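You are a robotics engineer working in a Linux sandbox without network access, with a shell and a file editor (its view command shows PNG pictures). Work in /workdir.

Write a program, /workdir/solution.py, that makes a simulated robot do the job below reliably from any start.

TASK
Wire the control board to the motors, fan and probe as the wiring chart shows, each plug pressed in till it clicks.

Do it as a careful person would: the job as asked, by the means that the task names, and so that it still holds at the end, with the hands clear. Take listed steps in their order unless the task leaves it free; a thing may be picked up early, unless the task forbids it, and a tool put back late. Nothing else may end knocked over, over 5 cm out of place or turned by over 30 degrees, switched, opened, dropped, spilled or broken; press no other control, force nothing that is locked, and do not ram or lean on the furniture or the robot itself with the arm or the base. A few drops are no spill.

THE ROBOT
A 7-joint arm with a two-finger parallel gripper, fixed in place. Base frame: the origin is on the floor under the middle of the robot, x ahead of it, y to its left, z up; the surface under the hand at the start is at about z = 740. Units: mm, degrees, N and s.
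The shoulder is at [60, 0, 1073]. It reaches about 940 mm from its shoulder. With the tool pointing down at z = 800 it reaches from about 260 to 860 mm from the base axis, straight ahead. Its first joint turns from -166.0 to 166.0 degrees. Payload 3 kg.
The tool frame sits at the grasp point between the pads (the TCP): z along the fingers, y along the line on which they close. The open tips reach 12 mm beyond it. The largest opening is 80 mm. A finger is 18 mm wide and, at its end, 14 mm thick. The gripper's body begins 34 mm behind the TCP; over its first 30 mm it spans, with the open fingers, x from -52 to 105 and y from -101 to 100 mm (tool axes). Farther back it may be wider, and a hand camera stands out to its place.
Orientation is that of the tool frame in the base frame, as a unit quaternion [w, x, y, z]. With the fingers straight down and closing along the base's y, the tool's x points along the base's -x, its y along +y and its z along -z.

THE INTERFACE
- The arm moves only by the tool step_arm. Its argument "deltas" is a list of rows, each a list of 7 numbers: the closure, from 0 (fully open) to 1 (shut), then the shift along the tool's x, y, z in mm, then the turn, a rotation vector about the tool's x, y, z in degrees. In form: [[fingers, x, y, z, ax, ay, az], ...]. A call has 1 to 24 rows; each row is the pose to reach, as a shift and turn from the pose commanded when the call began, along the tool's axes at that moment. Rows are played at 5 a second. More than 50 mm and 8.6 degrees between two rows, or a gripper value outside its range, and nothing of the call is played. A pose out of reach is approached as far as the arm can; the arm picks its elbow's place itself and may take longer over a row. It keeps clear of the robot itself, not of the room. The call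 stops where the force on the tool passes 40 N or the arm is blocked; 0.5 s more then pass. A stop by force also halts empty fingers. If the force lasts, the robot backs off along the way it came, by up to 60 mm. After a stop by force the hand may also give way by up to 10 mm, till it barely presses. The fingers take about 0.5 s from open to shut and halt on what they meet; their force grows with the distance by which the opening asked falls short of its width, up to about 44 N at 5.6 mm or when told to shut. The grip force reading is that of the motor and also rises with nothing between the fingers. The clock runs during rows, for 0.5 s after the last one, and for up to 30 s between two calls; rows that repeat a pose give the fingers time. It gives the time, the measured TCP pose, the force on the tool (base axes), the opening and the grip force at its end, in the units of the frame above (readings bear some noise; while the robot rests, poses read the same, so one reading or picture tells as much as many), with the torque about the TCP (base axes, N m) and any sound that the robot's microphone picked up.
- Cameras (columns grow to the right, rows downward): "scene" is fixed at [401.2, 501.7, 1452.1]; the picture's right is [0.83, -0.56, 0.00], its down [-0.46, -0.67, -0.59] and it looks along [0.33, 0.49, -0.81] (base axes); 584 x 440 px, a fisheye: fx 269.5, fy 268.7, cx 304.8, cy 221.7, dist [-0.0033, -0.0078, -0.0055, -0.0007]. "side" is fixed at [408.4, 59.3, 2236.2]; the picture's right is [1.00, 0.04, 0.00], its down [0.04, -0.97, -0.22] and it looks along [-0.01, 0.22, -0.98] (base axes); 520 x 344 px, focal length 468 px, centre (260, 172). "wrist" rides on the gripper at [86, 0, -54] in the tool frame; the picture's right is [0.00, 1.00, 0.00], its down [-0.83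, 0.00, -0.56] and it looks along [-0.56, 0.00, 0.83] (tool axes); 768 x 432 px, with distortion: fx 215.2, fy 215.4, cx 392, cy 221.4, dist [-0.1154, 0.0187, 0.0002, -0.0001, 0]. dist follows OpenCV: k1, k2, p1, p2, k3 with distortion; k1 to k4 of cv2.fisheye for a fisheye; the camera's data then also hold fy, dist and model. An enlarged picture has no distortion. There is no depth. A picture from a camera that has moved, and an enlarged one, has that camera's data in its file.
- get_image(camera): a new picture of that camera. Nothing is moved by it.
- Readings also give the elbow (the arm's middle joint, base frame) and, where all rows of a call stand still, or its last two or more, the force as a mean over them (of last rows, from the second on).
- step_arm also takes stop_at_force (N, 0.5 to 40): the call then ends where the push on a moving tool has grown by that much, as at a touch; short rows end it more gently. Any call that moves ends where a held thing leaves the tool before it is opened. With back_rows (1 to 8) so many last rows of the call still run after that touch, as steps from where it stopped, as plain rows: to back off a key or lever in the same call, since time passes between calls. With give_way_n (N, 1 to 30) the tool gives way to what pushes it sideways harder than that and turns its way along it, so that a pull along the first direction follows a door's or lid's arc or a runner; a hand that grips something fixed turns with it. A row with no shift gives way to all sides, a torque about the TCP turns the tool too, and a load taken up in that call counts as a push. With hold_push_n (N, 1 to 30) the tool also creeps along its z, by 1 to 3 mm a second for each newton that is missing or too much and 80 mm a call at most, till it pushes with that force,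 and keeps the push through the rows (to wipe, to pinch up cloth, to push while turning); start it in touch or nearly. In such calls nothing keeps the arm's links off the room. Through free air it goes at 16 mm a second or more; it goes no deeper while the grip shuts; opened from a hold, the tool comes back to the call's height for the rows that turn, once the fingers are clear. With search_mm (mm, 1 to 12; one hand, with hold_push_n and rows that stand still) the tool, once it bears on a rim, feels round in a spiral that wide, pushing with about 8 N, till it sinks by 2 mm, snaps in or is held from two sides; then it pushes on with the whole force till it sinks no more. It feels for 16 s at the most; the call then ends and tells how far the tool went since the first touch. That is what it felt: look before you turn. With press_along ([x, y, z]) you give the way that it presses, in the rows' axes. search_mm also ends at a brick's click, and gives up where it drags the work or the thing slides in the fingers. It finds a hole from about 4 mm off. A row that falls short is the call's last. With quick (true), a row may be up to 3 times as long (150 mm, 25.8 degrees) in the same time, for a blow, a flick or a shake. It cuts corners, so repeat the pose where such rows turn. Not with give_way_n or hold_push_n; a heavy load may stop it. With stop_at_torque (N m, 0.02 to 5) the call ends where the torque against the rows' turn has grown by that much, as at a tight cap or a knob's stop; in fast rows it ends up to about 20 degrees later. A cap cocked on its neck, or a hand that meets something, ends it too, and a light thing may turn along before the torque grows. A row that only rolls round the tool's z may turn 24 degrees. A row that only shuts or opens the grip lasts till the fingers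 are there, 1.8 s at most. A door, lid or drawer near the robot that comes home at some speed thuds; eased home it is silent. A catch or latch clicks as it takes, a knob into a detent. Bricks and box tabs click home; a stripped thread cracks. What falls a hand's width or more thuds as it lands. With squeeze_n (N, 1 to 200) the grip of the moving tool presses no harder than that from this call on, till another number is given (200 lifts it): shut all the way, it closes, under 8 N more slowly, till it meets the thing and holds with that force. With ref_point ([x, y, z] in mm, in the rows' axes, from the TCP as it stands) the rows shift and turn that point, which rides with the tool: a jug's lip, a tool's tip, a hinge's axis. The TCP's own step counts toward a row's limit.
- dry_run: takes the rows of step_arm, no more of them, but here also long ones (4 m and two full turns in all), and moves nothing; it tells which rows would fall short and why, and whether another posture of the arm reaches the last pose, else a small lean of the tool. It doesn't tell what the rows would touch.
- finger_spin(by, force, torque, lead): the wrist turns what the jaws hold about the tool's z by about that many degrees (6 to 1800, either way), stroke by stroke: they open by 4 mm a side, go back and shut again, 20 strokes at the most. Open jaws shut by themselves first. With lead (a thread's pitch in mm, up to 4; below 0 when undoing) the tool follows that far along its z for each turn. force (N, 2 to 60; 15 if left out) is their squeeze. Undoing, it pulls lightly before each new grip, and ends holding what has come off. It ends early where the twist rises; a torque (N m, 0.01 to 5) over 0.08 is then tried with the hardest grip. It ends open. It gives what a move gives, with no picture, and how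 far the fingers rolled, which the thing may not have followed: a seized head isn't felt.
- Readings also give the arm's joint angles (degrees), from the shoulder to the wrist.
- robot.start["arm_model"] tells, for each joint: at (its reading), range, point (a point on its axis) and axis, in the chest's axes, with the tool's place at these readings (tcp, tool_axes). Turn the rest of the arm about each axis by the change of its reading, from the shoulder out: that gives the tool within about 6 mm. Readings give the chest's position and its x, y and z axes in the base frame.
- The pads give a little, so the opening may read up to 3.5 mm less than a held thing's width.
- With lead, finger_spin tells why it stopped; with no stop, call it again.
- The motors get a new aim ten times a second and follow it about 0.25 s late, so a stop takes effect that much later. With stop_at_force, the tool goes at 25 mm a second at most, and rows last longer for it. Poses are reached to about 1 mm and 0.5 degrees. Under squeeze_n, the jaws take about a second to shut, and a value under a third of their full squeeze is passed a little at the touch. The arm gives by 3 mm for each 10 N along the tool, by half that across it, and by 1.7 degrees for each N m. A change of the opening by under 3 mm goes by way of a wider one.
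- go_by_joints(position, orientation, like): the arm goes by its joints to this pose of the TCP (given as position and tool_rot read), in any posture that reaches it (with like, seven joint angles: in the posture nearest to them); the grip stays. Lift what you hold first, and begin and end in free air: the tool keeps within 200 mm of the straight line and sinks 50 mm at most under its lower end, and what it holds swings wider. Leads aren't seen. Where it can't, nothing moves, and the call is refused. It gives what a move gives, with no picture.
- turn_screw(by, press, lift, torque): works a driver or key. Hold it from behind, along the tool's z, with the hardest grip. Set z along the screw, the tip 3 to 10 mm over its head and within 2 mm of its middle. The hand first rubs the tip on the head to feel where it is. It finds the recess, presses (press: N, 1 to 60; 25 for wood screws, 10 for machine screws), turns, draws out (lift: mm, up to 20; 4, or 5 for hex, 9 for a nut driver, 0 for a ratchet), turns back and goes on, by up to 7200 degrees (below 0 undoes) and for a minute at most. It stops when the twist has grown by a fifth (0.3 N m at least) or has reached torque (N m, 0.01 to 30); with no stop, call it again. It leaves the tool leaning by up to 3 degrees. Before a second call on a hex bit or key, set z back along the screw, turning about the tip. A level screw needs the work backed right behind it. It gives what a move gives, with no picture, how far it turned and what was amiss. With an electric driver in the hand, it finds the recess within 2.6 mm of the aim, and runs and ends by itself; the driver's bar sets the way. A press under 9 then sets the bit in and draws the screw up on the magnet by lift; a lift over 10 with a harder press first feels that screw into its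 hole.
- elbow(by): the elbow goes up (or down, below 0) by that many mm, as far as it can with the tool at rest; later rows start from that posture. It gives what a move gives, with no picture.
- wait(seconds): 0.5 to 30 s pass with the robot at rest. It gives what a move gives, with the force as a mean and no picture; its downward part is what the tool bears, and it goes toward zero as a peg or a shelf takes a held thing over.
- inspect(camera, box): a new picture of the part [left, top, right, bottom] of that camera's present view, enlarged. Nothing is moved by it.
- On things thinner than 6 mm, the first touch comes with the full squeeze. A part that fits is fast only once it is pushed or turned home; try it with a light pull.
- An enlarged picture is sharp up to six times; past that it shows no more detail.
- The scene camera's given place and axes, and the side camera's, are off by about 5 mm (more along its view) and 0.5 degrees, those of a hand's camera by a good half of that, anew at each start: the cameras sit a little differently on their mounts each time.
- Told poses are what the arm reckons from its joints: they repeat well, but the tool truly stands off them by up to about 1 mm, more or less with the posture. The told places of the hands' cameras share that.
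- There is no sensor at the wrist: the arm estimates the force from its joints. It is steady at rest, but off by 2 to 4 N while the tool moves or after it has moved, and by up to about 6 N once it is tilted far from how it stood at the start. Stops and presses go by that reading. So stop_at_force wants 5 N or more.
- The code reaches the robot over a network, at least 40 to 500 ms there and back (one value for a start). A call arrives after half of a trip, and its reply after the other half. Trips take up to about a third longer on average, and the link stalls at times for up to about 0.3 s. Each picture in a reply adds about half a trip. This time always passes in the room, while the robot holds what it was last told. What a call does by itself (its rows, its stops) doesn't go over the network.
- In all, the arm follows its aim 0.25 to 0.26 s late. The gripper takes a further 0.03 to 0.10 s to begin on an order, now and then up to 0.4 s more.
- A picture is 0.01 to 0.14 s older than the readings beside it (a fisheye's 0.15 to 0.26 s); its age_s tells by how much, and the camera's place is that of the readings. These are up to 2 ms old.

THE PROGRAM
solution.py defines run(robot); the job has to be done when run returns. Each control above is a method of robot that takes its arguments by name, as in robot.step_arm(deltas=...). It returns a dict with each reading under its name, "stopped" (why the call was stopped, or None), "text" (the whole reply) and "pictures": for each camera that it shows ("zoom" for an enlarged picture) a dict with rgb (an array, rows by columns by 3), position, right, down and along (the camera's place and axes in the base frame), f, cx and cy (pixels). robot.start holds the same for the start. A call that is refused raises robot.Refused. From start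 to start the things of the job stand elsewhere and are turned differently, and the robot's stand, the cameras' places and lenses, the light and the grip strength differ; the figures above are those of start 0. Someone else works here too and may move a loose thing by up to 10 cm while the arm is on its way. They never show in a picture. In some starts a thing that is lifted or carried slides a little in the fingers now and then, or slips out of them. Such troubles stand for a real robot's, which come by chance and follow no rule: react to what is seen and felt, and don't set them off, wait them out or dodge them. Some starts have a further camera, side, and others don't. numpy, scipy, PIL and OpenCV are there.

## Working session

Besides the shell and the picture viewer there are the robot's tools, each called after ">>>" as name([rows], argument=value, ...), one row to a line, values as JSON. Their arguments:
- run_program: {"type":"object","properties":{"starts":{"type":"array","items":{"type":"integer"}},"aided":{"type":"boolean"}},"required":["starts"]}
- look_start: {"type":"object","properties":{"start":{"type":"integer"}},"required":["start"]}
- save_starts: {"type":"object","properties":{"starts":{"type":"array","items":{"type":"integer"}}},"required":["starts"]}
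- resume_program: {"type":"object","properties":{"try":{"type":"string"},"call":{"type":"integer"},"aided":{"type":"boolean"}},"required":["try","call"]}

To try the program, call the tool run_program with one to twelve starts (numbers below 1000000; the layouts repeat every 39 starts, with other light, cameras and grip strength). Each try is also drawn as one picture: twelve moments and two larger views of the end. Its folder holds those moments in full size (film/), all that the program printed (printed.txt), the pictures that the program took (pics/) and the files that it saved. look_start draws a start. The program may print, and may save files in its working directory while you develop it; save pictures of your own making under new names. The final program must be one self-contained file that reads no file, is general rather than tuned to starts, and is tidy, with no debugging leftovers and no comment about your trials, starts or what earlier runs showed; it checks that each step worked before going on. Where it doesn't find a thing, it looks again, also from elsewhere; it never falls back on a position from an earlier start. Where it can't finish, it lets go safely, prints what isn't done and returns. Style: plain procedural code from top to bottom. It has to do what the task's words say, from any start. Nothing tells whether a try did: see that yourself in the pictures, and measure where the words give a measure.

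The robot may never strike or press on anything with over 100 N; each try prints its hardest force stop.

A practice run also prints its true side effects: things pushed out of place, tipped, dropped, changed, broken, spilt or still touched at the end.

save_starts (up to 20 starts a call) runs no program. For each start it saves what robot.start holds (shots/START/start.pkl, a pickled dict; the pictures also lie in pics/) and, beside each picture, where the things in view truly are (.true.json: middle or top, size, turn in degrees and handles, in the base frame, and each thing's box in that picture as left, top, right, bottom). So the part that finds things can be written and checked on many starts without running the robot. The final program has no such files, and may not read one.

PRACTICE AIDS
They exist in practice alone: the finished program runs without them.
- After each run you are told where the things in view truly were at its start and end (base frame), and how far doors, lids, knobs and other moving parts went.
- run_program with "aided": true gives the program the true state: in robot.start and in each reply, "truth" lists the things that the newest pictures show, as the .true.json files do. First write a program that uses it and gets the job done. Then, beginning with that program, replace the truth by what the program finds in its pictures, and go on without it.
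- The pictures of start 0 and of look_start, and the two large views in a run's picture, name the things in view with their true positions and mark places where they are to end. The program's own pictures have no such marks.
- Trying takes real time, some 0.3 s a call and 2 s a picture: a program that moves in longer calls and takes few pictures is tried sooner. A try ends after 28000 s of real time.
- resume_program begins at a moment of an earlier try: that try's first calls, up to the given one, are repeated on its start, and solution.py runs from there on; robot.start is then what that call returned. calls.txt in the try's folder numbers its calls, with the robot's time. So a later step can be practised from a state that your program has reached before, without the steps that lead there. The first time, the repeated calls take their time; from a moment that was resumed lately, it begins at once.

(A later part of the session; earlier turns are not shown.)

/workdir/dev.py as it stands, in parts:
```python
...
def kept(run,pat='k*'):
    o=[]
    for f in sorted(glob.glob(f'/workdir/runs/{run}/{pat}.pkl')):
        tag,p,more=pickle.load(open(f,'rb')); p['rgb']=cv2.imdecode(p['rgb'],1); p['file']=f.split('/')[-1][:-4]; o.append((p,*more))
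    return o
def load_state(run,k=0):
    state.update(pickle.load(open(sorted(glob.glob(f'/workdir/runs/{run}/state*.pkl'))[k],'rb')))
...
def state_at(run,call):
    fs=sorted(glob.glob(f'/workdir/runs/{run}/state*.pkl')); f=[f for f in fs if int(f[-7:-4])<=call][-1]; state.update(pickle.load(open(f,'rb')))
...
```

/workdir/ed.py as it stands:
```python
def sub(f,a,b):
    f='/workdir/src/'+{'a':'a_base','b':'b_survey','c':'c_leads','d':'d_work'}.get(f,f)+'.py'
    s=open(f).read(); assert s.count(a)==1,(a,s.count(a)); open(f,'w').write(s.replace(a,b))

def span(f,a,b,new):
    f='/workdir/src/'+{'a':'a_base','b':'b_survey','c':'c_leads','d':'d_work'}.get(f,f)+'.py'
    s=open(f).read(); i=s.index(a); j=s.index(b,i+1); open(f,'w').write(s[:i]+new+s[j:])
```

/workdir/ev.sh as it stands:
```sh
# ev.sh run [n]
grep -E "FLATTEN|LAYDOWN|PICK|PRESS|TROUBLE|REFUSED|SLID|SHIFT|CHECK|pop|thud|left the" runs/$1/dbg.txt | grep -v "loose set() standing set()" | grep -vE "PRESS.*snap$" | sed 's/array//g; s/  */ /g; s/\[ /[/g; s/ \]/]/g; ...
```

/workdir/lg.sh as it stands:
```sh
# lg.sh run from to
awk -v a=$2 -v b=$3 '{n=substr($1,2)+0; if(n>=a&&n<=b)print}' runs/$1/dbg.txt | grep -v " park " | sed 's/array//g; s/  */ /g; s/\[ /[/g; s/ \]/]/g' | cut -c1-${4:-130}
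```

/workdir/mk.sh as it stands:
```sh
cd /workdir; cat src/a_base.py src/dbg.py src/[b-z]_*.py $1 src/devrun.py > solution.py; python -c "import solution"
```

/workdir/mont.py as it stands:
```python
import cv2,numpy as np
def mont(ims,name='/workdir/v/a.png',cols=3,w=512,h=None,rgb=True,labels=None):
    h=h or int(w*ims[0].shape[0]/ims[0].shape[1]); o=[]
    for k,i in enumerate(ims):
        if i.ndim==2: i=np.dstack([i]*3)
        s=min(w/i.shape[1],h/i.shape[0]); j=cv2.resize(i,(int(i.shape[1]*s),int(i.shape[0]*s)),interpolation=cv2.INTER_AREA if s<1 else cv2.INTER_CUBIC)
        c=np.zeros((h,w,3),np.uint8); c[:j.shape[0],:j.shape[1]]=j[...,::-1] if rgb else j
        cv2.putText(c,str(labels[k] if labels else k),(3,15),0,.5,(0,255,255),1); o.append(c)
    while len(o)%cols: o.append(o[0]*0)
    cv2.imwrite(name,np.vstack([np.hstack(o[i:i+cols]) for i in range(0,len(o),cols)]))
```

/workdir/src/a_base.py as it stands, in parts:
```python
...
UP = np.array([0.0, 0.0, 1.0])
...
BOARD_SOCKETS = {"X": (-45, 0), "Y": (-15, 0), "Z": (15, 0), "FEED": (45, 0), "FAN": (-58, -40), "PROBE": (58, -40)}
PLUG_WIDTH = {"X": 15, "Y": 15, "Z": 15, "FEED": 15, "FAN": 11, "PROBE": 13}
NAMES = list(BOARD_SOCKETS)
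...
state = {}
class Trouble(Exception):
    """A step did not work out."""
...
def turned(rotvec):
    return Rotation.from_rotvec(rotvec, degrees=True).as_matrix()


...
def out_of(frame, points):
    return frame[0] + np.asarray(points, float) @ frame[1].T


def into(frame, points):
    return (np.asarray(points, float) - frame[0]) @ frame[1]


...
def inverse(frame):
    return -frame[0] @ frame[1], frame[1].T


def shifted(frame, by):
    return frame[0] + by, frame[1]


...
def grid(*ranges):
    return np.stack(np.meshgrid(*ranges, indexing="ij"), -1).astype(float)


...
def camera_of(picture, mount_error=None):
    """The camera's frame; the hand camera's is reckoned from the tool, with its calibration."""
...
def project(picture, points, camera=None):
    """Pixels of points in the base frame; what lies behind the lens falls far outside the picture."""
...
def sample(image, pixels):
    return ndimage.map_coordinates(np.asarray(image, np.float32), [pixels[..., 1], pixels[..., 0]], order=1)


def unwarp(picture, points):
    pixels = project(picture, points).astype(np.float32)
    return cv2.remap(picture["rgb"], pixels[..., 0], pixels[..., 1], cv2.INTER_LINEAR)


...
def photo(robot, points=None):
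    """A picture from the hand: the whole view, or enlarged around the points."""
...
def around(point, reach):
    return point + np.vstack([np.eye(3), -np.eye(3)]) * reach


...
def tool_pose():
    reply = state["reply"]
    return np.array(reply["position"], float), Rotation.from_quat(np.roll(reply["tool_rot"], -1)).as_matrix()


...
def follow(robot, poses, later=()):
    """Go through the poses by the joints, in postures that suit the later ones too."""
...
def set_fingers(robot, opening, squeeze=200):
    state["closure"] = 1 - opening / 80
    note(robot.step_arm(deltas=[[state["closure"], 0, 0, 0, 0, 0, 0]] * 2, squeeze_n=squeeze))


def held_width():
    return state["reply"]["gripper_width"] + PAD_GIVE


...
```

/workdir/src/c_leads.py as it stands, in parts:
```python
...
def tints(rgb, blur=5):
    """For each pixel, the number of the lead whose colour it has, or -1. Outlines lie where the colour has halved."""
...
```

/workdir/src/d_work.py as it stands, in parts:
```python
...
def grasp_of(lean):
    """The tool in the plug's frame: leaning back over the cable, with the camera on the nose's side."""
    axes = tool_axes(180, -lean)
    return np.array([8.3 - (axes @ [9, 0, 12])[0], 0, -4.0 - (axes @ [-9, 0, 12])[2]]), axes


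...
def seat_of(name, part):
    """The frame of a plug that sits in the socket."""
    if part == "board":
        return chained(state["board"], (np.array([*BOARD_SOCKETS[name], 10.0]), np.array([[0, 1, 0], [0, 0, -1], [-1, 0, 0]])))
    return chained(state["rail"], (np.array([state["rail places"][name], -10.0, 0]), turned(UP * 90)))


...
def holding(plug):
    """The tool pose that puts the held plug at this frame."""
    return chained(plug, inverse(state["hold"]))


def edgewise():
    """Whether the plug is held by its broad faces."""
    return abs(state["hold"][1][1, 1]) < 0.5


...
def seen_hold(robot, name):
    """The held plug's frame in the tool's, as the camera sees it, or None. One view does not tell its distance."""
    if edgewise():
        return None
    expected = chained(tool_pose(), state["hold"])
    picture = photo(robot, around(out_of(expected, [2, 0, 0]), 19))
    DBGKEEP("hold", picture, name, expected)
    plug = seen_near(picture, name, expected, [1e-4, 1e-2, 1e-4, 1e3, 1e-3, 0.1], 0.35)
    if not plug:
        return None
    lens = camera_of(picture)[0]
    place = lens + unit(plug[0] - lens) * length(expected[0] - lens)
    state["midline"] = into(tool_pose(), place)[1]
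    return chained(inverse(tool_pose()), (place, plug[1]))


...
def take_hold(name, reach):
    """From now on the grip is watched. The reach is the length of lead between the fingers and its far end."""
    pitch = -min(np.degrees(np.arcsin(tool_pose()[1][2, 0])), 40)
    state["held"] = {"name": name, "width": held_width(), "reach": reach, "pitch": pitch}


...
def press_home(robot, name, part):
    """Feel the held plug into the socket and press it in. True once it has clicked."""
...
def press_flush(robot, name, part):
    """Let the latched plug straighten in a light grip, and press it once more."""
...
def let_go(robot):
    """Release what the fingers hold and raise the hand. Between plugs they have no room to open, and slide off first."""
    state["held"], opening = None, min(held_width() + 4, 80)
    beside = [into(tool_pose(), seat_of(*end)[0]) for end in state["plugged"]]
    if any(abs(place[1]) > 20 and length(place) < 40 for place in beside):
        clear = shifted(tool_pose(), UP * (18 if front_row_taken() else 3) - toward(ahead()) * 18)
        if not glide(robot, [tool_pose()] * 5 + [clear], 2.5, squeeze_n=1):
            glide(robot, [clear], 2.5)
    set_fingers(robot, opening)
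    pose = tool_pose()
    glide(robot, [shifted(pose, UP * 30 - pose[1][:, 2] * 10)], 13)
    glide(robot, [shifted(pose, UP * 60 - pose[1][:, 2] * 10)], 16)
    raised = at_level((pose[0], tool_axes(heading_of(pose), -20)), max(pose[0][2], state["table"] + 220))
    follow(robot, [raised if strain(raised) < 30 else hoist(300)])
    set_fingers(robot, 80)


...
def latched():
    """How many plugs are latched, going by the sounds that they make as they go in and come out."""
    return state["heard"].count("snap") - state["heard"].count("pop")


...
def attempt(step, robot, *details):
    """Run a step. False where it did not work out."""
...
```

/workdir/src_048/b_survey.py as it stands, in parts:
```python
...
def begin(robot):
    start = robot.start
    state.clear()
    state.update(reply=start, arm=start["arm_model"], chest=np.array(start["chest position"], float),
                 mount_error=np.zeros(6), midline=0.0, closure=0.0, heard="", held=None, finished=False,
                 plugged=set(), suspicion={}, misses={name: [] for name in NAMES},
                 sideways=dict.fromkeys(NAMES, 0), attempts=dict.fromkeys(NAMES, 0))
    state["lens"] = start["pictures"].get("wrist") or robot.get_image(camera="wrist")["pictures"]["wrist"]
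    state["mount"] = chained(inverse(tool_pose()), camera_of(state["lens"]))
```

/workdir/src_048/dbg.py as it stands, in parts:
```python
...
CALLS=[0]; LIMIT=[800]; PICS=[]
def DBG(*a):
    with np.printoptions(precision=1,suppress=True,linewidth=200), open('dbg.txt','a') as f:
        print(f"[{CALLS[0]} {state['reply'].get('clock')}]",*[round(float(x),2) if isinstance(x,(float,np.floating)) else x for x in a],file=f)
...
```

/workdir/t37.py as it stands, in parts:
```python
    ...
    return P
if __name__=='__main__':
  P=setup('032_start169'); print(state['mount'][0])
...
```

View /workdir/v/a.png

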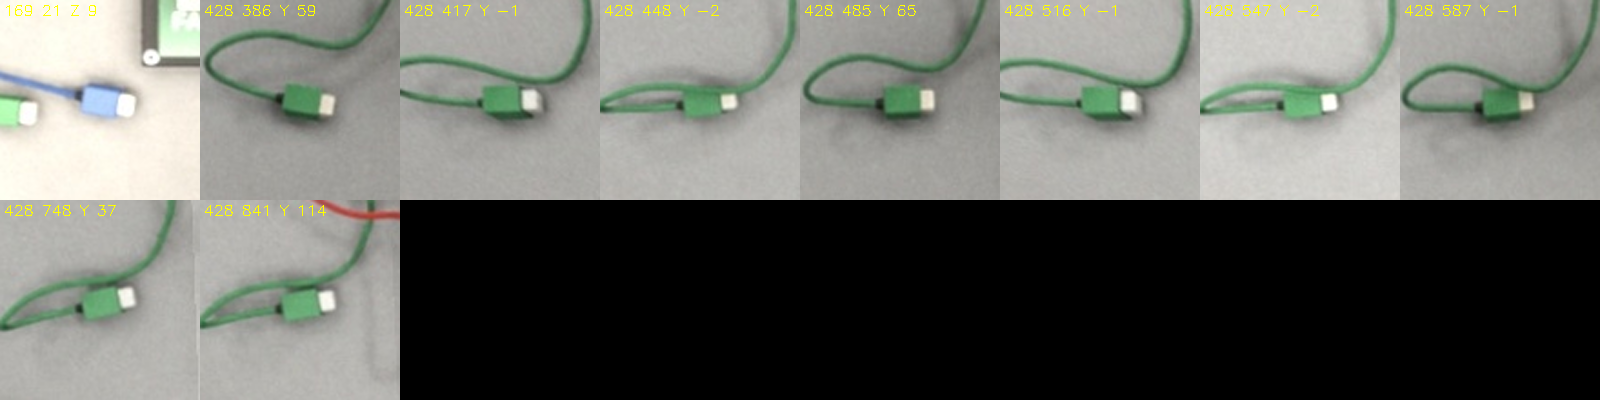

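```bash
cd /workdir && cat > edge.py <<'E'

LIMIT[0]=900
PRESSES=(PRESSES[1],PRESSES[0],PRESSES[2])
_turn=take_turn; DONE=set(); WATCH=[0]; _glide=glide
def snap(robot):
    p=robot.get_image(camera='scene')['pictures']['scene']; c=project(p,out_of(state['board'],[-30,0,50]))
    z=robot.inspect(camera='scene',box=[int(v) for v in (c[0]-66,c[1]-50,c[0]+66,c[1]+50)])['pictures']['zoom']
    cv2.imwrite(f'e{CALLS[0]:03d}a.jpg',z['rgb'][...,::-1]); cv2.imwrite(f'e{CALLS[0]:03d}b.jpg',photo(robot,around(tool_pose()[0],70))['rgb'][...,::-1])
def glide(robot,*a,**k):
    if WATCH[0]: snap(robot)
    return _glide(robot,*a,**k)
def edge_test(robot,name):
    DBG("SHIFT edgewise",name)
    g=grasp_of(45); w=PLUG_WIDTH[name]
    h=inverse(shifted(g,np.array([-5,0,5-w/2]))); state["hold"]=h[0],h[1]@turned([90*np.sign(BOARD_SOCKETS[name][0]),0,0])
    pose=holding(seat_of(name,"board"))
    follow(robot,[shifted(pose,UP*90)],[pose]); set_fingers(robot,24); glide(robot,[pose],6); set_fingers(robot,0)
    DBG("SHIFT width",held_width()); take_hold(name,255); state["plugged"].discard((name,"board")); state["seen hold"]=state["hold"]
    glide(robot,[shifted(pose,UP*14)],3)
    if not press_home(robot,name,"board"): raise Trouble("no click")
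    state["plugged"].add((name,"board")); state["suspicion"][name,"board"]=state["reply"]["clock"]
    press_flush(robot,name,"board"); WATCH[0]=1; let_go(robot); WATCH[0]=0; DBG("SHIFT done",latched())
def take_turn(robot):
    _turn(robot); n=len(state["plugged"])
    if n==8 and n not in DONE:
        DONE.add(n)
        for name in ("Z","Y"):
            if latched()==8: attempt(edge_test,robot,name)
E
sh mk.sh edge.py
```

```text
(no output)
```

>>> run_program(starts=[409,428,421])

```text
start 409: the program ran to its end; ended at 919 s after 586 calls; force stops 0; side effects: none; picture: runs/049_start409/film.png
truly, at the start (base frame, mm): yellow lead middle [520.0, 121.0, 742.0]; yellow plug middle [426.0, 222.0, 745.0], turned 43.0 degrees; yellow plug middle [615.0, 20.0, 745.0], turned -137.0 degrees; green lead middle [147.0, 657.0, 742.0]; green plug middle [38.0, 742.0, 745.0], turned 53.0 degrees; green plug middle [259.0, 575.0, 745.0], turned -127.0 degrees; blue lead middle [109.0, 543.0, 742.0]; blue plug middle [-6.0, 620.0, 745.0], turned 57.0 degrees; blue plug middle [227.0, 471.0, 745.0], turned -123.0 degrees; purple lead middle [587.0, 165.0, 742.0]; purple plug middle [475.0, 247.0, 745.0], turned 54.0 degrees; purple plug middle [699.0, 83.0, 745.0], turned -126.0 degrees; red lead middle [586.0, 306.0, 742.0]; red plug middle [534.0, 434.0, 745.0], turned 21.0 degrees; red plug middle [635.0, 176.0, 745.0], turned -159.0 degrees; orange lead middle [349.0, 626.0, 742.0]
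truly, at the end (base frame, mm): yellow lead middle [385.0, 490.0, 789.0]; yellow plug middle [452.0, 545.0, 776.0], turned -45.0 degrees; yellow plug middle [365.0, 471.0, 775.0], turned 135.0 degrees; green lead middle [358.0, 512.0, 810.0]; green plug middle [401.0, 597.0, 776.0], turned 135.0 degrees; green plug middle [385.0, 449.0, 775.0], turned 136.0 degrees; blue lead middle [457.0, 407.0, 781.0]; blue plug middle [407.0, 428.0, 775.0], turned 136.0 degrees; blue plug middle [554.0, 444.0, 776.0], turned -45.0 degrees; purple lead middle [447.0, 422.0, 784.0]; purple plug middle [503.0, 494.0, 776.0], turned -45.0 degrees; purple plug middle [429.0, 407.0, 775.0], turned 134.0 degrees; red lead middle [337.0, 533.0, 785.0]; red plug middle [327.0, 452.0, 774.0], turned 135.0 degrees; red plug middle [350.0, 647.0, 776.0], turned -45.0 degrees; orange lead middle [489.0, 379.0, 780.0]
All twelve plugs clicked home.

start 428: the program ran to its end; ended at 751 s after 506 calls; force stops 0; side effects: none; picture: runs/049_start428/film.png
truly, at the start (base frame, mm): yellow lead middle [489.0, -216.0, 742.0]; yellow plug middle [444.0, -84.0, 745.0], turned 19.0 degrees; yellow plug middle [534.0, -346.0, 745.0], turned -161.0 degrees; green lead middle [397.0, 388.0, 742.0]; green plug middle [404.0, 527.0, 745.0], turned -2.0 degrees; green plug middle [394.0, 250.0, 745.0], turned 178.0 degrees; blue lead middle [459.0, 285.0, 742.0]; blue plug middle [528.0, 406.0, 745.0], turned -29.0 degrees; blue plug middle [394.0, 163.0, 745.0], turned 151.0 degrees; purple lead middle [513.0, -176.0, 743.0]; purple plug middle [560.0, -46.0, 745.0], turned -19.0 degrees; purple plug middle [467.0, -307.0, 745.0], turned 161.0 degrees; red lead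 middle [581.0, -162.0, 742.0]; red plug middle [556.0, -298.0, 745.0], turned 170.0 degrees; orange lead middle [606.0, 338.0, 742.0]; orange plug middle [584.0, 474.0, 745.0], turned 8.0 degrees
truly, at the end (base frame, mm): yellow lead middle [576.0, 112.0, 793.0]; yellow plug middle [541.0, 125.0, 774.0], turned 90.0 degrees; yellow plug middle [655.0, 116.0, 776.0], turned -90.0 degrees; green lead middle [562.0, 141.0, 789.0]; green plug middle [539.0, 95.0, 776.0], turned 90.0 degrees; green plug middle [655.0, 188.0, 776.0], turned -90.0 degrees; blue lead middle [557.0, 25.0, 789.0]; blue plug middle [656.0, -28.0, 776.0], turned -90.0 degrees; blue plug middle [539.0, 65.0, 776.0], turned -90.0 degrees; purple lead middle [569.0, 55.0, 782.0]; purple plug middle [541.0, 35.0, 775.0], turned 90.0 degrees; purple plug middle [655.0, 44.0, 776.0], turned -90.0 degrees; red lead middle [565.0, 188.0, 781.0]; red plug middle [501.0, 138.0, 774.0], turned 90.0 degrees; red plug middle [655.0, 260.0, 776.0], turned -90.0 degrees; orange lead middle [564.0, -27.0, 781.0]
All twelve plugs clicked home.

start 421: the program ran to its end; ended at 1187 s after 742 calls; force stops 1, the hardest at 40 N; side effects: none; picture: runs/049_start421/film.png
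truly, at the start (base frame, mm): yellow lead middle [520.0, 86.0, 742.0]; yellow plug middle [398.0, 151.0, 745.0], turned 62.0 degrees; yellow plug middle [642.0, 20.0, 745.0], turned -118.0 degrees; green lead middle [142.0, 485.0, 742.0]; green plug middle [50.0, 589.0, 745.0], turned 43.0 degrees; green plug middle [238.0, 385.0, 745.0], turned -137.0 degrees; blue lead middle [193.0, 549.0, 742.0]; blue plug middle [132.0, 673.0, 745.0], turned 27.0 degrees; blue plug middle [259.0, 427.0, 745.0], turned -153.0 degrees; purple lead middle [577.0, 119.0, 742.0]; purple plug middle [450.0, 174.0, 745.0], turned 67.0 degrees; purple plug middle [705.0, 65.0, 745.0], turned -113.0 degrees; red lead middle [658.0, 195.0, 742.0]; red plug middle [546.0, 277.0, 745.0], turned 53.0 degrees; orange lead middle [348.0, 524.0, 742.0]; orange plug middle [260.0, 631.0, 745.0], turned 38.0 degrees
truly, at the end (base frame, mm): yellow lead middle [434.0, 379.0, 794.0]; yellow plug middle [400.0, 365.0, 775.0], turned 135.0 degrees; yellow plug middle [488.0, 439.0, 776.0], turned -45.0 degrees; green lead middle [404.0, 392.0, 789.0]; green plug middle [420.0, 343.0, 775.0], turned 135.0 degrees; green plug middle [437.0, 490.0, 776.0], turned -45.0 degrees; blue lead middle [480.0, 321.0, 804.0]; blue plug middle [442.0, 321.0, 776.0], turned -45.0 degrees; blue plug middle [587.0, 337.0, 776.0], turned -51.0 degrees; purple lead middle [459.0, 338.0, 793.0]; purple plug middle [539.0, 388.0, 776.0], turned -45.0 degrees; purple plug middle [464.0, 302.0, 775.0], turned -44.0 degrees; red lead middle [373.0, 426.0, 779.0]; red plug middle [363.0, 346.0, 774.0], turned 136.0 degrees; red plug middle [386.0, 541.0, 776.0], turned -45.0 degrees; orange lead middle [524.0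, 274.0, 780.0]
Setback: the plug is not squarely between the fingers
Setback: the plug is not squarely between the fingers
Setback: the plug is not squarely between the fingers
Setback: the plug is not squarely between the fingers
All twelve plugs clicked home.
```

```bash
cd /workdir && for s in 409 428 421; do echo == $s; sh ev.sh 049_start$s 300 110 | awk '/edgewise/{p=1} p' | head -42; done; cat > t53.py <<'E'
from dev import *
ims=[];lab=[]
for f in sorted(glob.glob('runs/049_start409/e*.jpg')):
    ims.append(cv2.resize(cv2.imread(f),(440,300))); lab.append(f[-13:])
mont(ims,cols=4,w=440,rgb=False,labels=lab)
E
python t53.py
```

```text
== 409
[272 431] SHIFT edgewise Z
[276 441] SHIFT width 10
[277 443]  [23 -0 63] F [-0 1 -2] w 9 [-26 70 63 122 -28 37 -87] EXTRA {'heard': 'pop'}
[293 462] SHIFT done 8
[293 462] SHIFT edgewise Y
[301 481] SHIFT width 10
[302 483]  [-23 0 63] F [0 1 0] w 9 [122 64 -59 113 15 50 105] EXTRA {'heard': 'pop'}
[316 498]  [-30 0 116] F [-0 0 0] w 14 [126 59 -64 114 12 54 104] EXTRA {'heard': 'pop'}
[318 501] SHIFT done 7
[326 514] CHECK loose {'Y' 'board'} standing set
[326 514] CHECK kept 7 7 {'Y' 'board'}
[329 517] PICK Y board [] 0
[338 527] SHIFT Y [-76 31 60] -140 13
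[343 537] LAYDOWN Y
[344 539]  [-76 30 110] F [-0 1 -0] w 2 [57 27 3 117 -2 37 -24] EXTRA {'heard': 'pop'}
[360 567] CHECK loose {'Y' 'rail'} standing set
[360 567] CHECK kept 6 6 {'Y' 'board'}
[363 570] PICK Y rail [[-231 0] -137 [-73 67] -78] 3
[393 616] PICK Y board [[-243 12] 140] 0
[401 627] LAYDOWN Y
[418 655] CHECK kept 7 7 {'Y' 'board'}
[421 658] PICK Y board [[-231 -43] 161] 2
[447 699]  [-14 -26 47] F [0 2 0] w 3 [-23 67 64 138 -149 50 102] STOP stopped in row 13: the held thing left 
[456 711] PICK FAN rail [[105 93] 64 [356  -16] -112] 4
[486 758] PICK FAN board [[-306 -89] 107] 2
[519 808] PICK PROBE rail [[-298 105] 84 [-27 86] -92] 2
[550 863] PICK PROBE board [[330 -87] -109] 2
[586 918] CHECK kept 12 12 {'FAN' 'rail'}
== 428
[278 419] SHIFT edgewise Z
[282 429] SHIFT width 9
[283 431]  [22 -0 62] F [1 1 -0] w 9 [-81 70 64 135 -37 33 -81] EXTRA {'heard': 'pop'}
[297 444]  [30 0 117] F [0 1 1] w 14 [-86 67 72 137 -33 38 -80] EXTRA {'heard': 'pop'}
[299 448] SHIFT done 7
[307 458] CHECK loose {'Z' 'board'} standing set
[307 458] CHECK kept 7 7 set
[310 461] PICK Z board [] 0
[319 470] SHIFT Z [70 -63 52] 114 31
[324 480] LAYDOWN Z
[341 508] CHECK kept 7 7 set
[344 510] PICK Z board [[186 -46] 126] 3
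[369 547]  [15 -27 48] F [-0 -0 0] w 2 [-79 66 66 150 -150 52 99] STOP stopped in row 13: the held thing left 
[378 558] PICK FAN rail [[377 15] -98 [115  59] 78] 4
[408 604] PICK FAN board [[-348 -71] 107] 2
[439 647] PICK PROBE rail [[-127 80] -79 [-392  43] 96] 4
[469 697] PICK PROBE board [[332 -80] -107] 2
[506 750] CHECK kept 12 12 set
== 421
[270 448] SHIFT edgewise Z
[274 459] SHIFT width 9
[275 460]  [23 0 63] F [3 1 1] w 9 [-38 62 62 127 -18 42 -102] EXTRA {'heard': 'pop'}
[290 478]  [23 -0 219] F [-0 -0 -1] w 13 [-39 24 87 132 -53 61 -55] EXTRA {'heard': 'pop pop'}
[291 480] SHIFT done 6
[294 485]  [-16 -49 151] F [-1 -0 1] w 80 [-49 34 87 149 -76 38 78] EXTRA {'heard': 'thud'}
[299 491] CHECK loose {'Z' 'board' 'FEED' 'board'} standing set
[299 491] CHECK kept 6 6 {'FEED' 'board'}
[302 493] PICK FEED board [] 0
[311 503] SHIFT FEED [43 -42 66] -105 13
[316 514] LAYDOWN FEED
[333 541] CHECK kept 6 6 {'FEED' 'board'}
[336 544] PICK FEED board [[167 2] -62] 1
[348 567] FLATTEN FEED 11 [-21 89] 26
[350 569] TROUBLE the plug is not squarely between the fingers
[365 590] CHECK kept 6 6 {'FEED' 'board'}
[368 592] PICK FEED board [[169 8] -59] 2
[378 612]  [155 1 21] F [-3 -1 2] w 0 [-17 42 44 134 -131 55 -37] STOP stopped in row 2: the held thing left t
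[380 615] FLATTEN FEED 7 [-13 89] 26
[382 618] TROUBLE the plug is not squarely between the fingers
[388 626]  [155 2 219] F [-1 -1 -0] w 5 [-58 24 85 135 -61 41 -100] EXTRA {'heard': 'thud'}
[397 641] CHECK kept 6 6 {'FEED' 'board'}
[400 643] PICK FEED board [[166 5] -42] 0
[409 653] SHIFT FEED [125 -25 42] -75 13
[414 665] LAYDOWN FEED
[431 694] CHECK kept 6 6 set
[434 697] PICK FEED board [[198 -31] -82] 2
[444 716] FLATTEN FEED 9 [0 -63] 26
[446 718] TROUBLE the plug is not squarely between the fingers
[461 738] CHECK kept 6 6 set
[464 740] PICK FEED board [[201  -27] -79] 2
[475 761] FLATTEN FEED 9 [0 -62] 25
[488 779] SLID [2 0 2]
[490 784] PRESS FEED board [-6 -0 0] 6 
[505 808] PICK Z board [[20  -95] 85] 0
[514 818] SHIFT Z [85 -73 36] -154 31
[519 829] LAYDOWN Z
[536 858] CHECK kept 7 7 set
[539 860] PICK Z board [[224 -74] 153] 3
[551 880] FLATTEN Z 5 [0 -0] 18
[553 883] TROUBLE the plug is not squarely between the fingers
[568 903] CHECK kept 7 7 set
```

View /workdir/v/a.png

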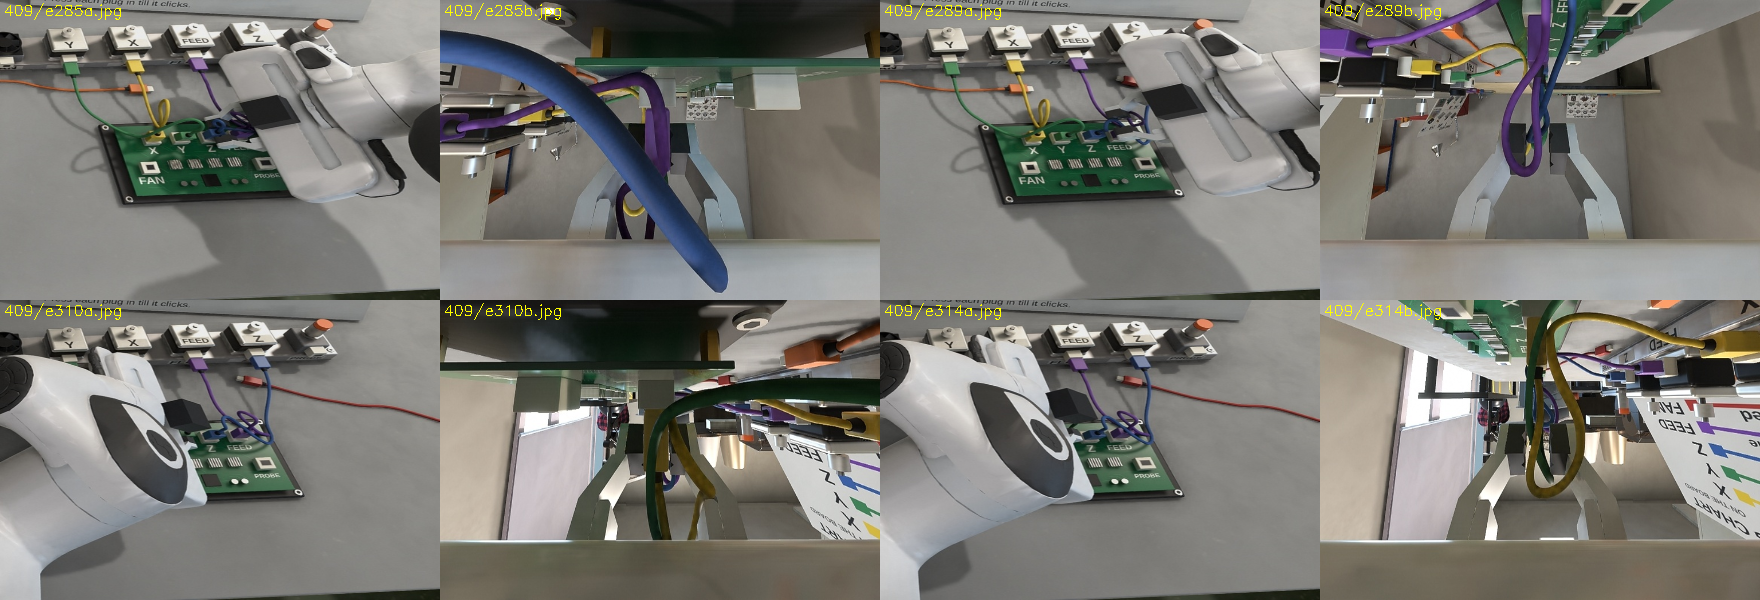

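```bash
cd /workdir && cat > e10.py <<'E'
from ed import *
sub('d','''    glide(robot, [shifted(pose, UP * 60 - pose[1][:, 2] * 10)], 16)
''','''    if edgewise():
        # The cable arches over a finger, which has to come out from under it before the hand rises.
        pose = shifted(pose, -pose[1][:, 2] * [85, 85, 0])
        glide(robot, [shifted(pose, UP * 45 - pose[1][:, 2] * 10)], 13)
    glide(robot, [shifted(pose, UP * 60 - pose[1][:, 2] * 10)], 16)
''')
sub('b','''plugged=set(), suspicion={}, misses''','''hold=(np.zeros(3), np.eye(3)), plugged=set(), suspicion={}, misses''')
E
python e10.py; sh lg.sh 049_start409 338 346 150;  sh lg.sh 049_start421 344 351 170; sh lg.sh 049_start421 440 447 170;  sh lg.sh 049_start421 545 554 170; sh ev.sh 049_start421 300 110 | tail -12; grep -h "PRESS" runs/049*/dbg.txt | grep -vc snap;  grep -h "PRESS" runs/049*/dbg.txt | grep -c snap; grep -m1 -B3 "stops so far" runs/049_start421/dbg.txt | cut -c1-200
```

```text
[338 527.8] SHIFT Y [-76.2 31.4 60.1] -140.23 13.0
[338 527.8] plan 1.5 1 1
[339 531.8] . [-76. 31.1 150.1] F [0.8 0.3 0.8] w 79.6 [58 22 2 117 -1 41 -25]
[340 533.3] . [-75.9 31.2 150.] F [0.3 0.2 1.1] w 12.6 [58 22 2 117 -1 41 -25]
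[341 534.8] . [-75.5 31.7 76.5] F [0.2 1. 0.9] w 12.6 [57 31 2 116 -2 33 -24]
[342 536.5] . [-76.1 31.1 59.8] F [0.6 1.2 0.9] w 12.6 [57 33 2 116 -2 31 -24]
[343 537.7] . [-76. 31.1 59.9] F [0.2 0.9 0.5] w 2.2 [57 33 2 116 -2 31 -24]
[343 537.7] LAYDOWN Y
[344 539.2] . [-76.9 30.5 110.] F [-0.5 1. -0.6] w 2.2 [57 27 3 117 -2 37 -24] EXTRA {'heard': 'pop'}
[344 539.2] plan 2.5 2 2
[345 541.7] . [-116.2 41.7 126.2] F [-0.1 0.6 -0.5] w 2.2 [62 28 0 112 0 40 29]
[346 543.7] . [-155.5 53.2 93.3] F [0.3 1.2 1.1] w 2.2 [73 35 -8 106 7 40 78]
[344 559.3] . [152.3 -4.2 40.7] F [-1. -2.4 1.1] w 24.8 [15 28 13 132 -120 36 -29]
[345 560.8] . [152.8 -3.6 24.7] F [-2.1 -2. 1.2] w 24.8 [15 31 13 131 -122 37 -28]
[346 563.1] . [152.8 -3.8 24.8] F [-2.3 -2.4 1.1] w 0.0 [15 31 13 131 -122 37 -28]
[347 564.5] . [152.7 -3.8 24.8] F [-2.2 -2.4 1.1] w 25.1 [15 31 13 131 -122 37 -28]
[348 567.2] . [152.5 -4. 16.] F [-1.4 -1.8 2.9] w 25.1 [15 32 13 131 -123 38 -27]
[348 567.2] FLATTEN FEED 11.04 [-21. 89.7] 26.0
[349 568.5] . [152.5 -4. 16.2] F [-1.4 -2. 2.7] w 1.6 [15 32 13 131 -122 38 -27]
[350 569.6] . [152.5 -4. 16.2] F [-1.4 -2.1 2.8] w 1.6 [15 32 13 131 -122 38 -27]
[350 569.6] TROUBLE the plug is not squarely between the fingers
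[440 708.5] . [182.9 -32.3 38.9] F [-0.8 0. 0.5] w 25.1 [8 30 20 133 -101 47 -30]
[441 710.2] . [181.7 -32.7 22.6] F [-1.1 -1.5 2.] w 25.1 [8 32 20 132 -102 48 -28]
[442 712.7] . [181.5 -32.5 23.6] F [-1.6 -1.4 1.2] w 0.0 [8 32 20 132 -102 48 -28]
[443 714.1] . [182. -32.5 23.5] F [-1.9 -1.5 1.6] w 25.1 [8 32 20 132 -102 48 -28]
[444 716.4] . [182.2 -31.8 22.3] F [-5.3 -3.9 21.3] w 25.4 [9 32 19 131 -102 49 -28]
[444 716.4] FLATTEN FEED 9.1 [0.1 -63.2] 26.3
[445 717.4] . [182. -32.2 22.3] F [-2.9 -1. 3.2] w 9.9 [9 32 19 131 -102 49 -29] STOP stopped in row 1: the force on the tool passed its limit at 40 N (the readings are f
[446 718.7] . [182.5 -32.3 22.5] F [-1.6 -2.1 1.1] w 1.2 [9 32 19 131 -102 49 -29] EXTRA {'stops so far': '1, the hardest at 40 N'}
[446 718.7] TROUBLE the plug is not squarely between the fingers
[545 871.3] . [223.3 -68.3 15.3] F [1.8 2.4 2.4] w 24.5 [9 50 8 93 -8 86 2] EXTRA {'stops so far': '1, the hardest at 40 N'}
[546 872.7] . [223.4 -68.3 15.4] F [2. 2.4 1.4] w 16.7 [9 50 8 92 -8 86 2] EXTRA {'stops so far': '1, the hardest at 40 N'}
[547 874.2] . [223.4 -68.3 15.4] F [2. 2.4 1.3] w 24.8 [9 50 8 92 -8 86 2] EXTRA {'stops so far': '1, the hardest at 40 N'}
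[548 875.3] . [222.7 -69. 35.2] F [2.6 0.9 1.4] w 24.8 [8 48 8 94 -8 87 2] EXTRA {'stops so far': '1, the hardest at 40 N'}
[549 876.8] . [223.5 -68.6 20.1] F [2.1 0.9 4.] w 24.8 [9 50 8 93 -7 86 2] EXTRA {'stops so far': '1, the hardest at 40 N'}
[550 879.1] . [223.8 -68.8 20.3] F [2.3 1.3 3.6] w 17.4 [8 50 8 93 -7 86 2] EXTRA {'stops so far': '1, the hardest at 40 N'}
[551 880.8] . [223.9 -68.8 18.3] F [2.1 0.7 11.5] w 17.7 [8 50 8 93 -8 86 2] EXTRA {'stops so far': '1, the hardest at 40 N'}
[551 880.8] FLATTEN Z 5.87 [0. -0.] 18.6
[552 881.9] . [223.8 -68.8 17.4] F [2.3 0.2 9.] w 16.7 [8 50 8 93 -8 86 2] EXTRA {'stops so far': '1, the hardest at 40 N'}
[553 883.1] . [223.6 -68.8 17.4] F [2.2 0.5 9.] w 16.7 [8 50 8 93 -8 86 2] EXTRA {'stops so far': '1, the hardest at 40 N'}
[553 883.1] TROUBLE the plug is not squarely between the fingers
[551 880] FLATTEN Z 5 [0 -0] 18
[553 883] TROUBLE the plug is not squarely between the fingers
[568 903] CHECK kept 7 7 set
[571 906] PICK Z board [[224  -76] 155] 3
[583 927] FLATTEN Z 8 [0 0] 18
[604 960]  [14 -27 45] F [0 -1 4] w 4 [-50 72 63 145 -156 41 85] STOP stopped in row 13: the held thing left t
[613 972] PICK FAN rail [[127 40] 96 [398 78] -81] 4
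[643 1023] PICK FAN board [[-351  -63] 103] 2
[675 1073] PICK PROBE rail [[-327 87] 82 [-59 56] -94] 4
[705 1127] PICK PROBE board [[339 -78] -104] 2
[723 1155] SLID [1 -0 1]
[742 1186] CHECK kept 12 12 {'FAN' 'rail'}
1
45
[443 714.1]    . [182.  -32.5  23.5] F [-1.9 -1.5  1.6] w 25.1 [   8   32   20  132 -102   48  -28]
[444 716.4]    . [182.2 -31.8  22.3] F [-5.3 -3.9 21.3] w 25.4 [   9   32   19  131 -102   49  -28]
[444 716.4] FLATTEN FEED 9.1 [  0.1 -63.2] 26.3
[445 717.4]    . [182.  -32.2  22.3] F [-2.9 -1.   3.2] w 9.9 [   9   32   19  131 -102   49  -29] STOP stopped in row 1: the force on the tool passed its limit at 40 N (the readings are from after th
```

```bash
cd /workdir && grep -E "check Z rail|heard" runs/049_start421/dbg.txt | sed 's/ F \[.*EXTRA//; s/  */ /g' | cut -c1-70 | tr '\n' ';'; cat > t53.py <<'E'
from dev import *
ims=[];lab=[]
run='049_start421'; load_state(run,3)
K=[k for k in kept(run,'k*check') if k[1]=='rail']
for p,_ in K[1::2]:
  for n in ('Z',):
    s=seat_of(n,'rail'); g=out_of(s,grid(np.arange(-25,25,.2),np.arange(-25,25,.2),[5])[:,:,0])
    ims.append(unwarp(p,g)); lab.append(p['file'])
for p,_ in K[-2:]:
    s=seat_of('FAN','rail'); g=out_of(s,grid(np.arange(-25,25,.2),np.arange(-25,25,.2),[5])[:,:,0])
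    ims.append(unwarp(p,g)); lab.append(p['file'])
mont(ims,cols=5,w=300,labels=lab)
E
python t53.py
```

```text
[40 67.7] . [ 36.2 105.3 47.3] {'heard': 'snap', 'stopped in row 18': ;[71 119.5] . [ 45. -11.6 43.6] {'heard': 'snap', 'stopped in row 20': ;[102 170.9] . [108.8 105.8 45.7] {'heard': 'snap', 'stopped in row 19';[135 225.4] . [ 15.5 -10.3 44.6] {'heard': 'snap', 'stopped in row 20';[167 281.2] . [-35.8 106.4 46.8] {'heard': 'snap', 'stopped in row 20';[198 332.5] . [-44.8 -10.6 44. ] {'heard': 'snap', 'stopped in row 20';[228 379.6] . [-107.9 105.8 46.5] {'heard': 'snap', 'stopped in row 19;[260 431.0] . [-14.7 -10.6 45.8] {'heard': 'snap', 'stopped in row 20';[275 460.9] . [23.6 0.3 63.2] {'heard': 'pop'};[277 466.5] . [23.7 -0.3 48.7] {'heard': 'snap', 'stopped in row 19': ;[290 478.6] . [ 23.6 -0.2 219.7] {'heard': 'pop, pop'};[294 485.9] . [-16.1 -49.4 151.1] {'heard': 'thud'};[297 489.1] check Z rail 1.0 1.0 False;[299 491.5] check Z rail 0.92 1.0 False;[331 538.8] check Z rail 0.99 1.0 False;[333 541.6] check Z rail 0.6 1.0 False;[363 588.1] check Z rail 0.96 1.0 False;[365 590.3] check Z rail 1.0 1.0 False;[388 626.7] . [155. 2.2 219.6] {'heard': 'thud'};[395 638.0] check Z rail 1.0 1.0 False;[397 641.2] check Z rail 0.65 1.0 False;[429 691.6] check Z rail 1.0 1.0 False;[431 694.3] check Z rail 0.47 1.0 False;[459 736.5] check Z rail 0.98 1.0 False;[461 738.6] check Z rail 0.56 1.0 False;[494 793.4] . [45.3 -9.5 52.8] {'the tool went since the first touch':;[534 855.4] check Z rail 0.56 1.0 False;[536 858.2] check Z rail 0.3 1.0 False;[566 900.9] check Z rail 0.57 1.0 False;[568 903.6] check Z rail 0.29 1.0 False;[600 953.1] . [ 15.3 -11.7 44. ] {'heard': 'snap', 'stops so far': '1,;[632 1007.2] . [-180.4 106.6 45.5] {'heard': 'snap', 'stops so far':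 ';[664 1058.4] . [-57.7 -51. 44.1] {'heard': 'snap', 'stops so far': '1,;[694 1110.4] . [180.7 106.8 46.7] {'heard': 'snap', 'stops so far': '1;[725 1161.0] . [ 57.8 -50.8 45.8] {'heard': 'snap', 'stops so far': '1;[740 1184.1] check Z rail 0.52 1.0 False;[742 1186.7] check Z rail 0.4 1.0 False;
```

View /workdir/v/a.png

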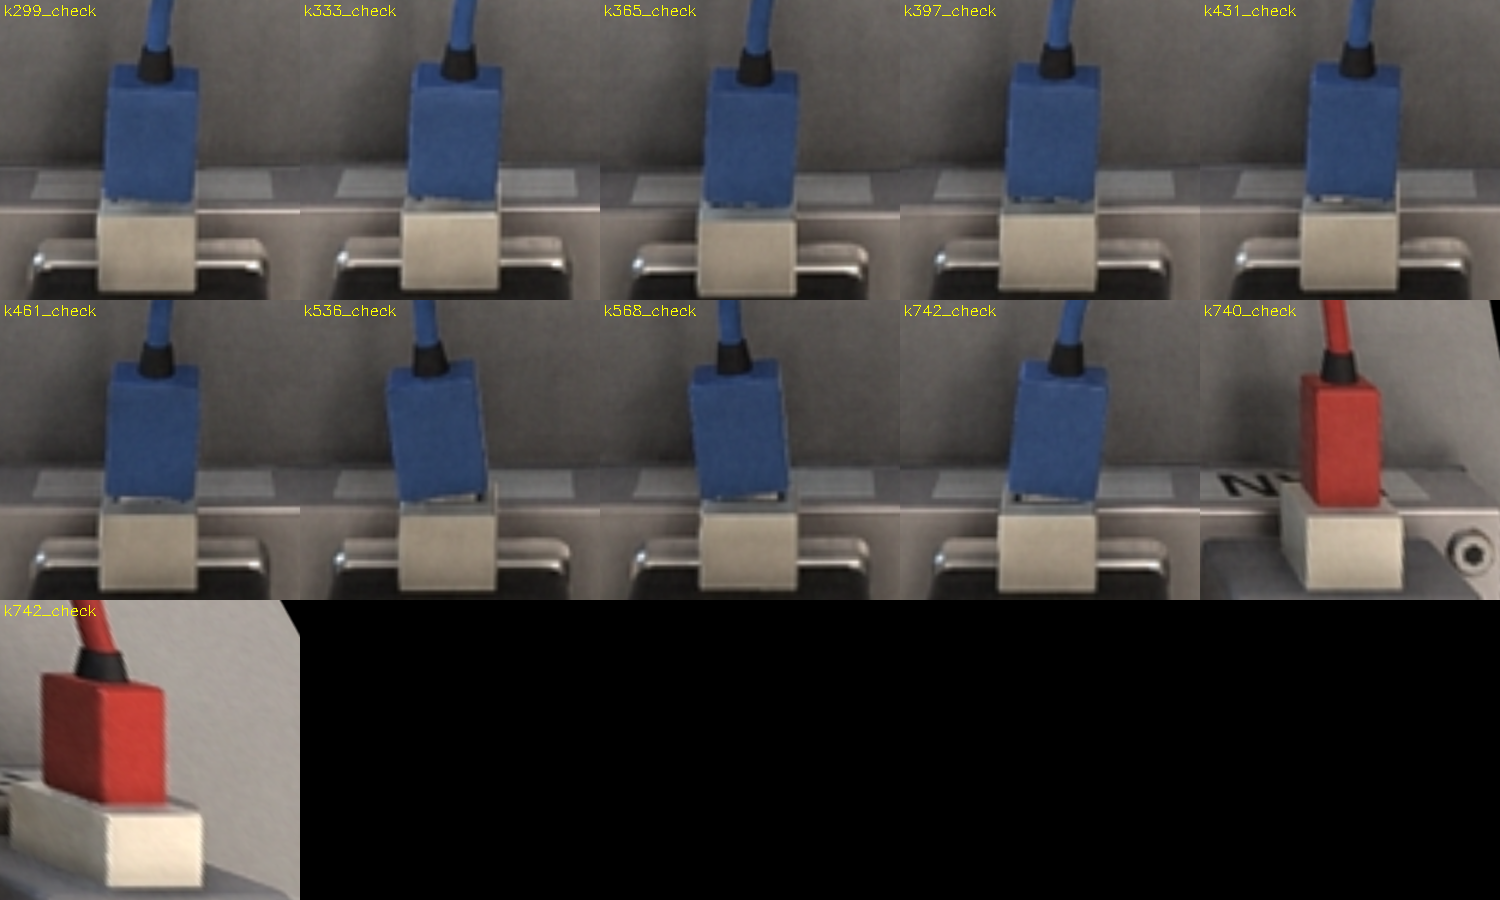

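```bash
cd /workdir && cat > t54.py <<'E'
from dev import *
import multiprocessing as mp
def gaps(p,tint,name,part):
    seat=seat_of(name,part); face=5*np.sign(into(seat,camera_of(p)[0])[2])
    o=[]
    for side in (-1,1):
        g=out_of(seat,grid(np.arange(4,13,.2),side*np.linspace(1.5,PLUG_WIDTH[name]/2-2,4),[face]))
        o.append(6-9*sample(tint==NAMES.index(name),project(p,g)).mean())
    return o
def one(run):
    R=[]
    try: load_state(run,1)
    except Exception: return R
    K=kept(run,'k*check')
    for i,(p,part) in enumerate(K):
        state_at(run,int(p['file'][1:4])); tint=tints(p['rgb'])
        for n in NAMES:
            if (n,part) in state['plugged']:
                s=seat_of(n,part); R.append((run,p['file'],n,part,into(s,camera_of(p)[0])[1],*gaps(p,tint,n,part)))
    return R
if __name__=='__main__':
    runs=[r[5:] for r in sorted(glob.glob('runs/0[34]*')) if glob.glob(r+'/k*check.pkl')]
    R=sum(mp.Pool(4).map(one,runs),[]); pickle.dump(R,open('gaps.pkl','wb')); print(len(runs),len(R))
    for part in ('rail','board'):
        for n in NAMES:
            a=np.array([r[4:] for r in R if r[2]==n and r[3]==part and (part=='board' or abs(r[4])<100)])
            print(part,n,len(a),np.percentile(a[:,1:].max(1),[1,10,50,90,95,99,100]))
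E
timeout 570 python t54.py
```

```text
37 1642
rail X 87 [-2.02 -1.59 -1.1  -0.35 -0.18  0.14  0.22]
rail Y 77 [-1.58 -1.17 -0.55  0.11  0.39  2.15  6.  ]
rail Z 88 [-3.   -1.29 -0.43  1.33  2.11  2.66  2.74]
rail FEED 90 [-1.33 -0.96 -0.35  0.43  0.64  1.01  1.4 ]
rail FAN 45 [-1.61 -1.29 -0.73 -0.35  0.01  0.5   0.56]
rail PROBE 48 [-2.16 -1.7  -1.05 -0.17 -0.03  1.27  1.57]
board X 156 [-2.26 -1.04 -0.53  0.13  0.61  1.5   2.23]
board Y 122 [-1.02 -0.58  0.06  1.    2.31  6.    6.  ]
board Z 156 [-1.02 -0.49  0.14  1.38  2.15  6.    6.  ]
board FEED 170 [-0.73 -0.1   0.45  1.5   2.55  5.93  6.  ]
board FAN 88 [-0.95 -0.21  0.47  2.18  2.6   4.8   4.9 ]
board PROBE 80 [-2.98 -2.02 -0.69  0.28  0.47  1.04  1.49]
```

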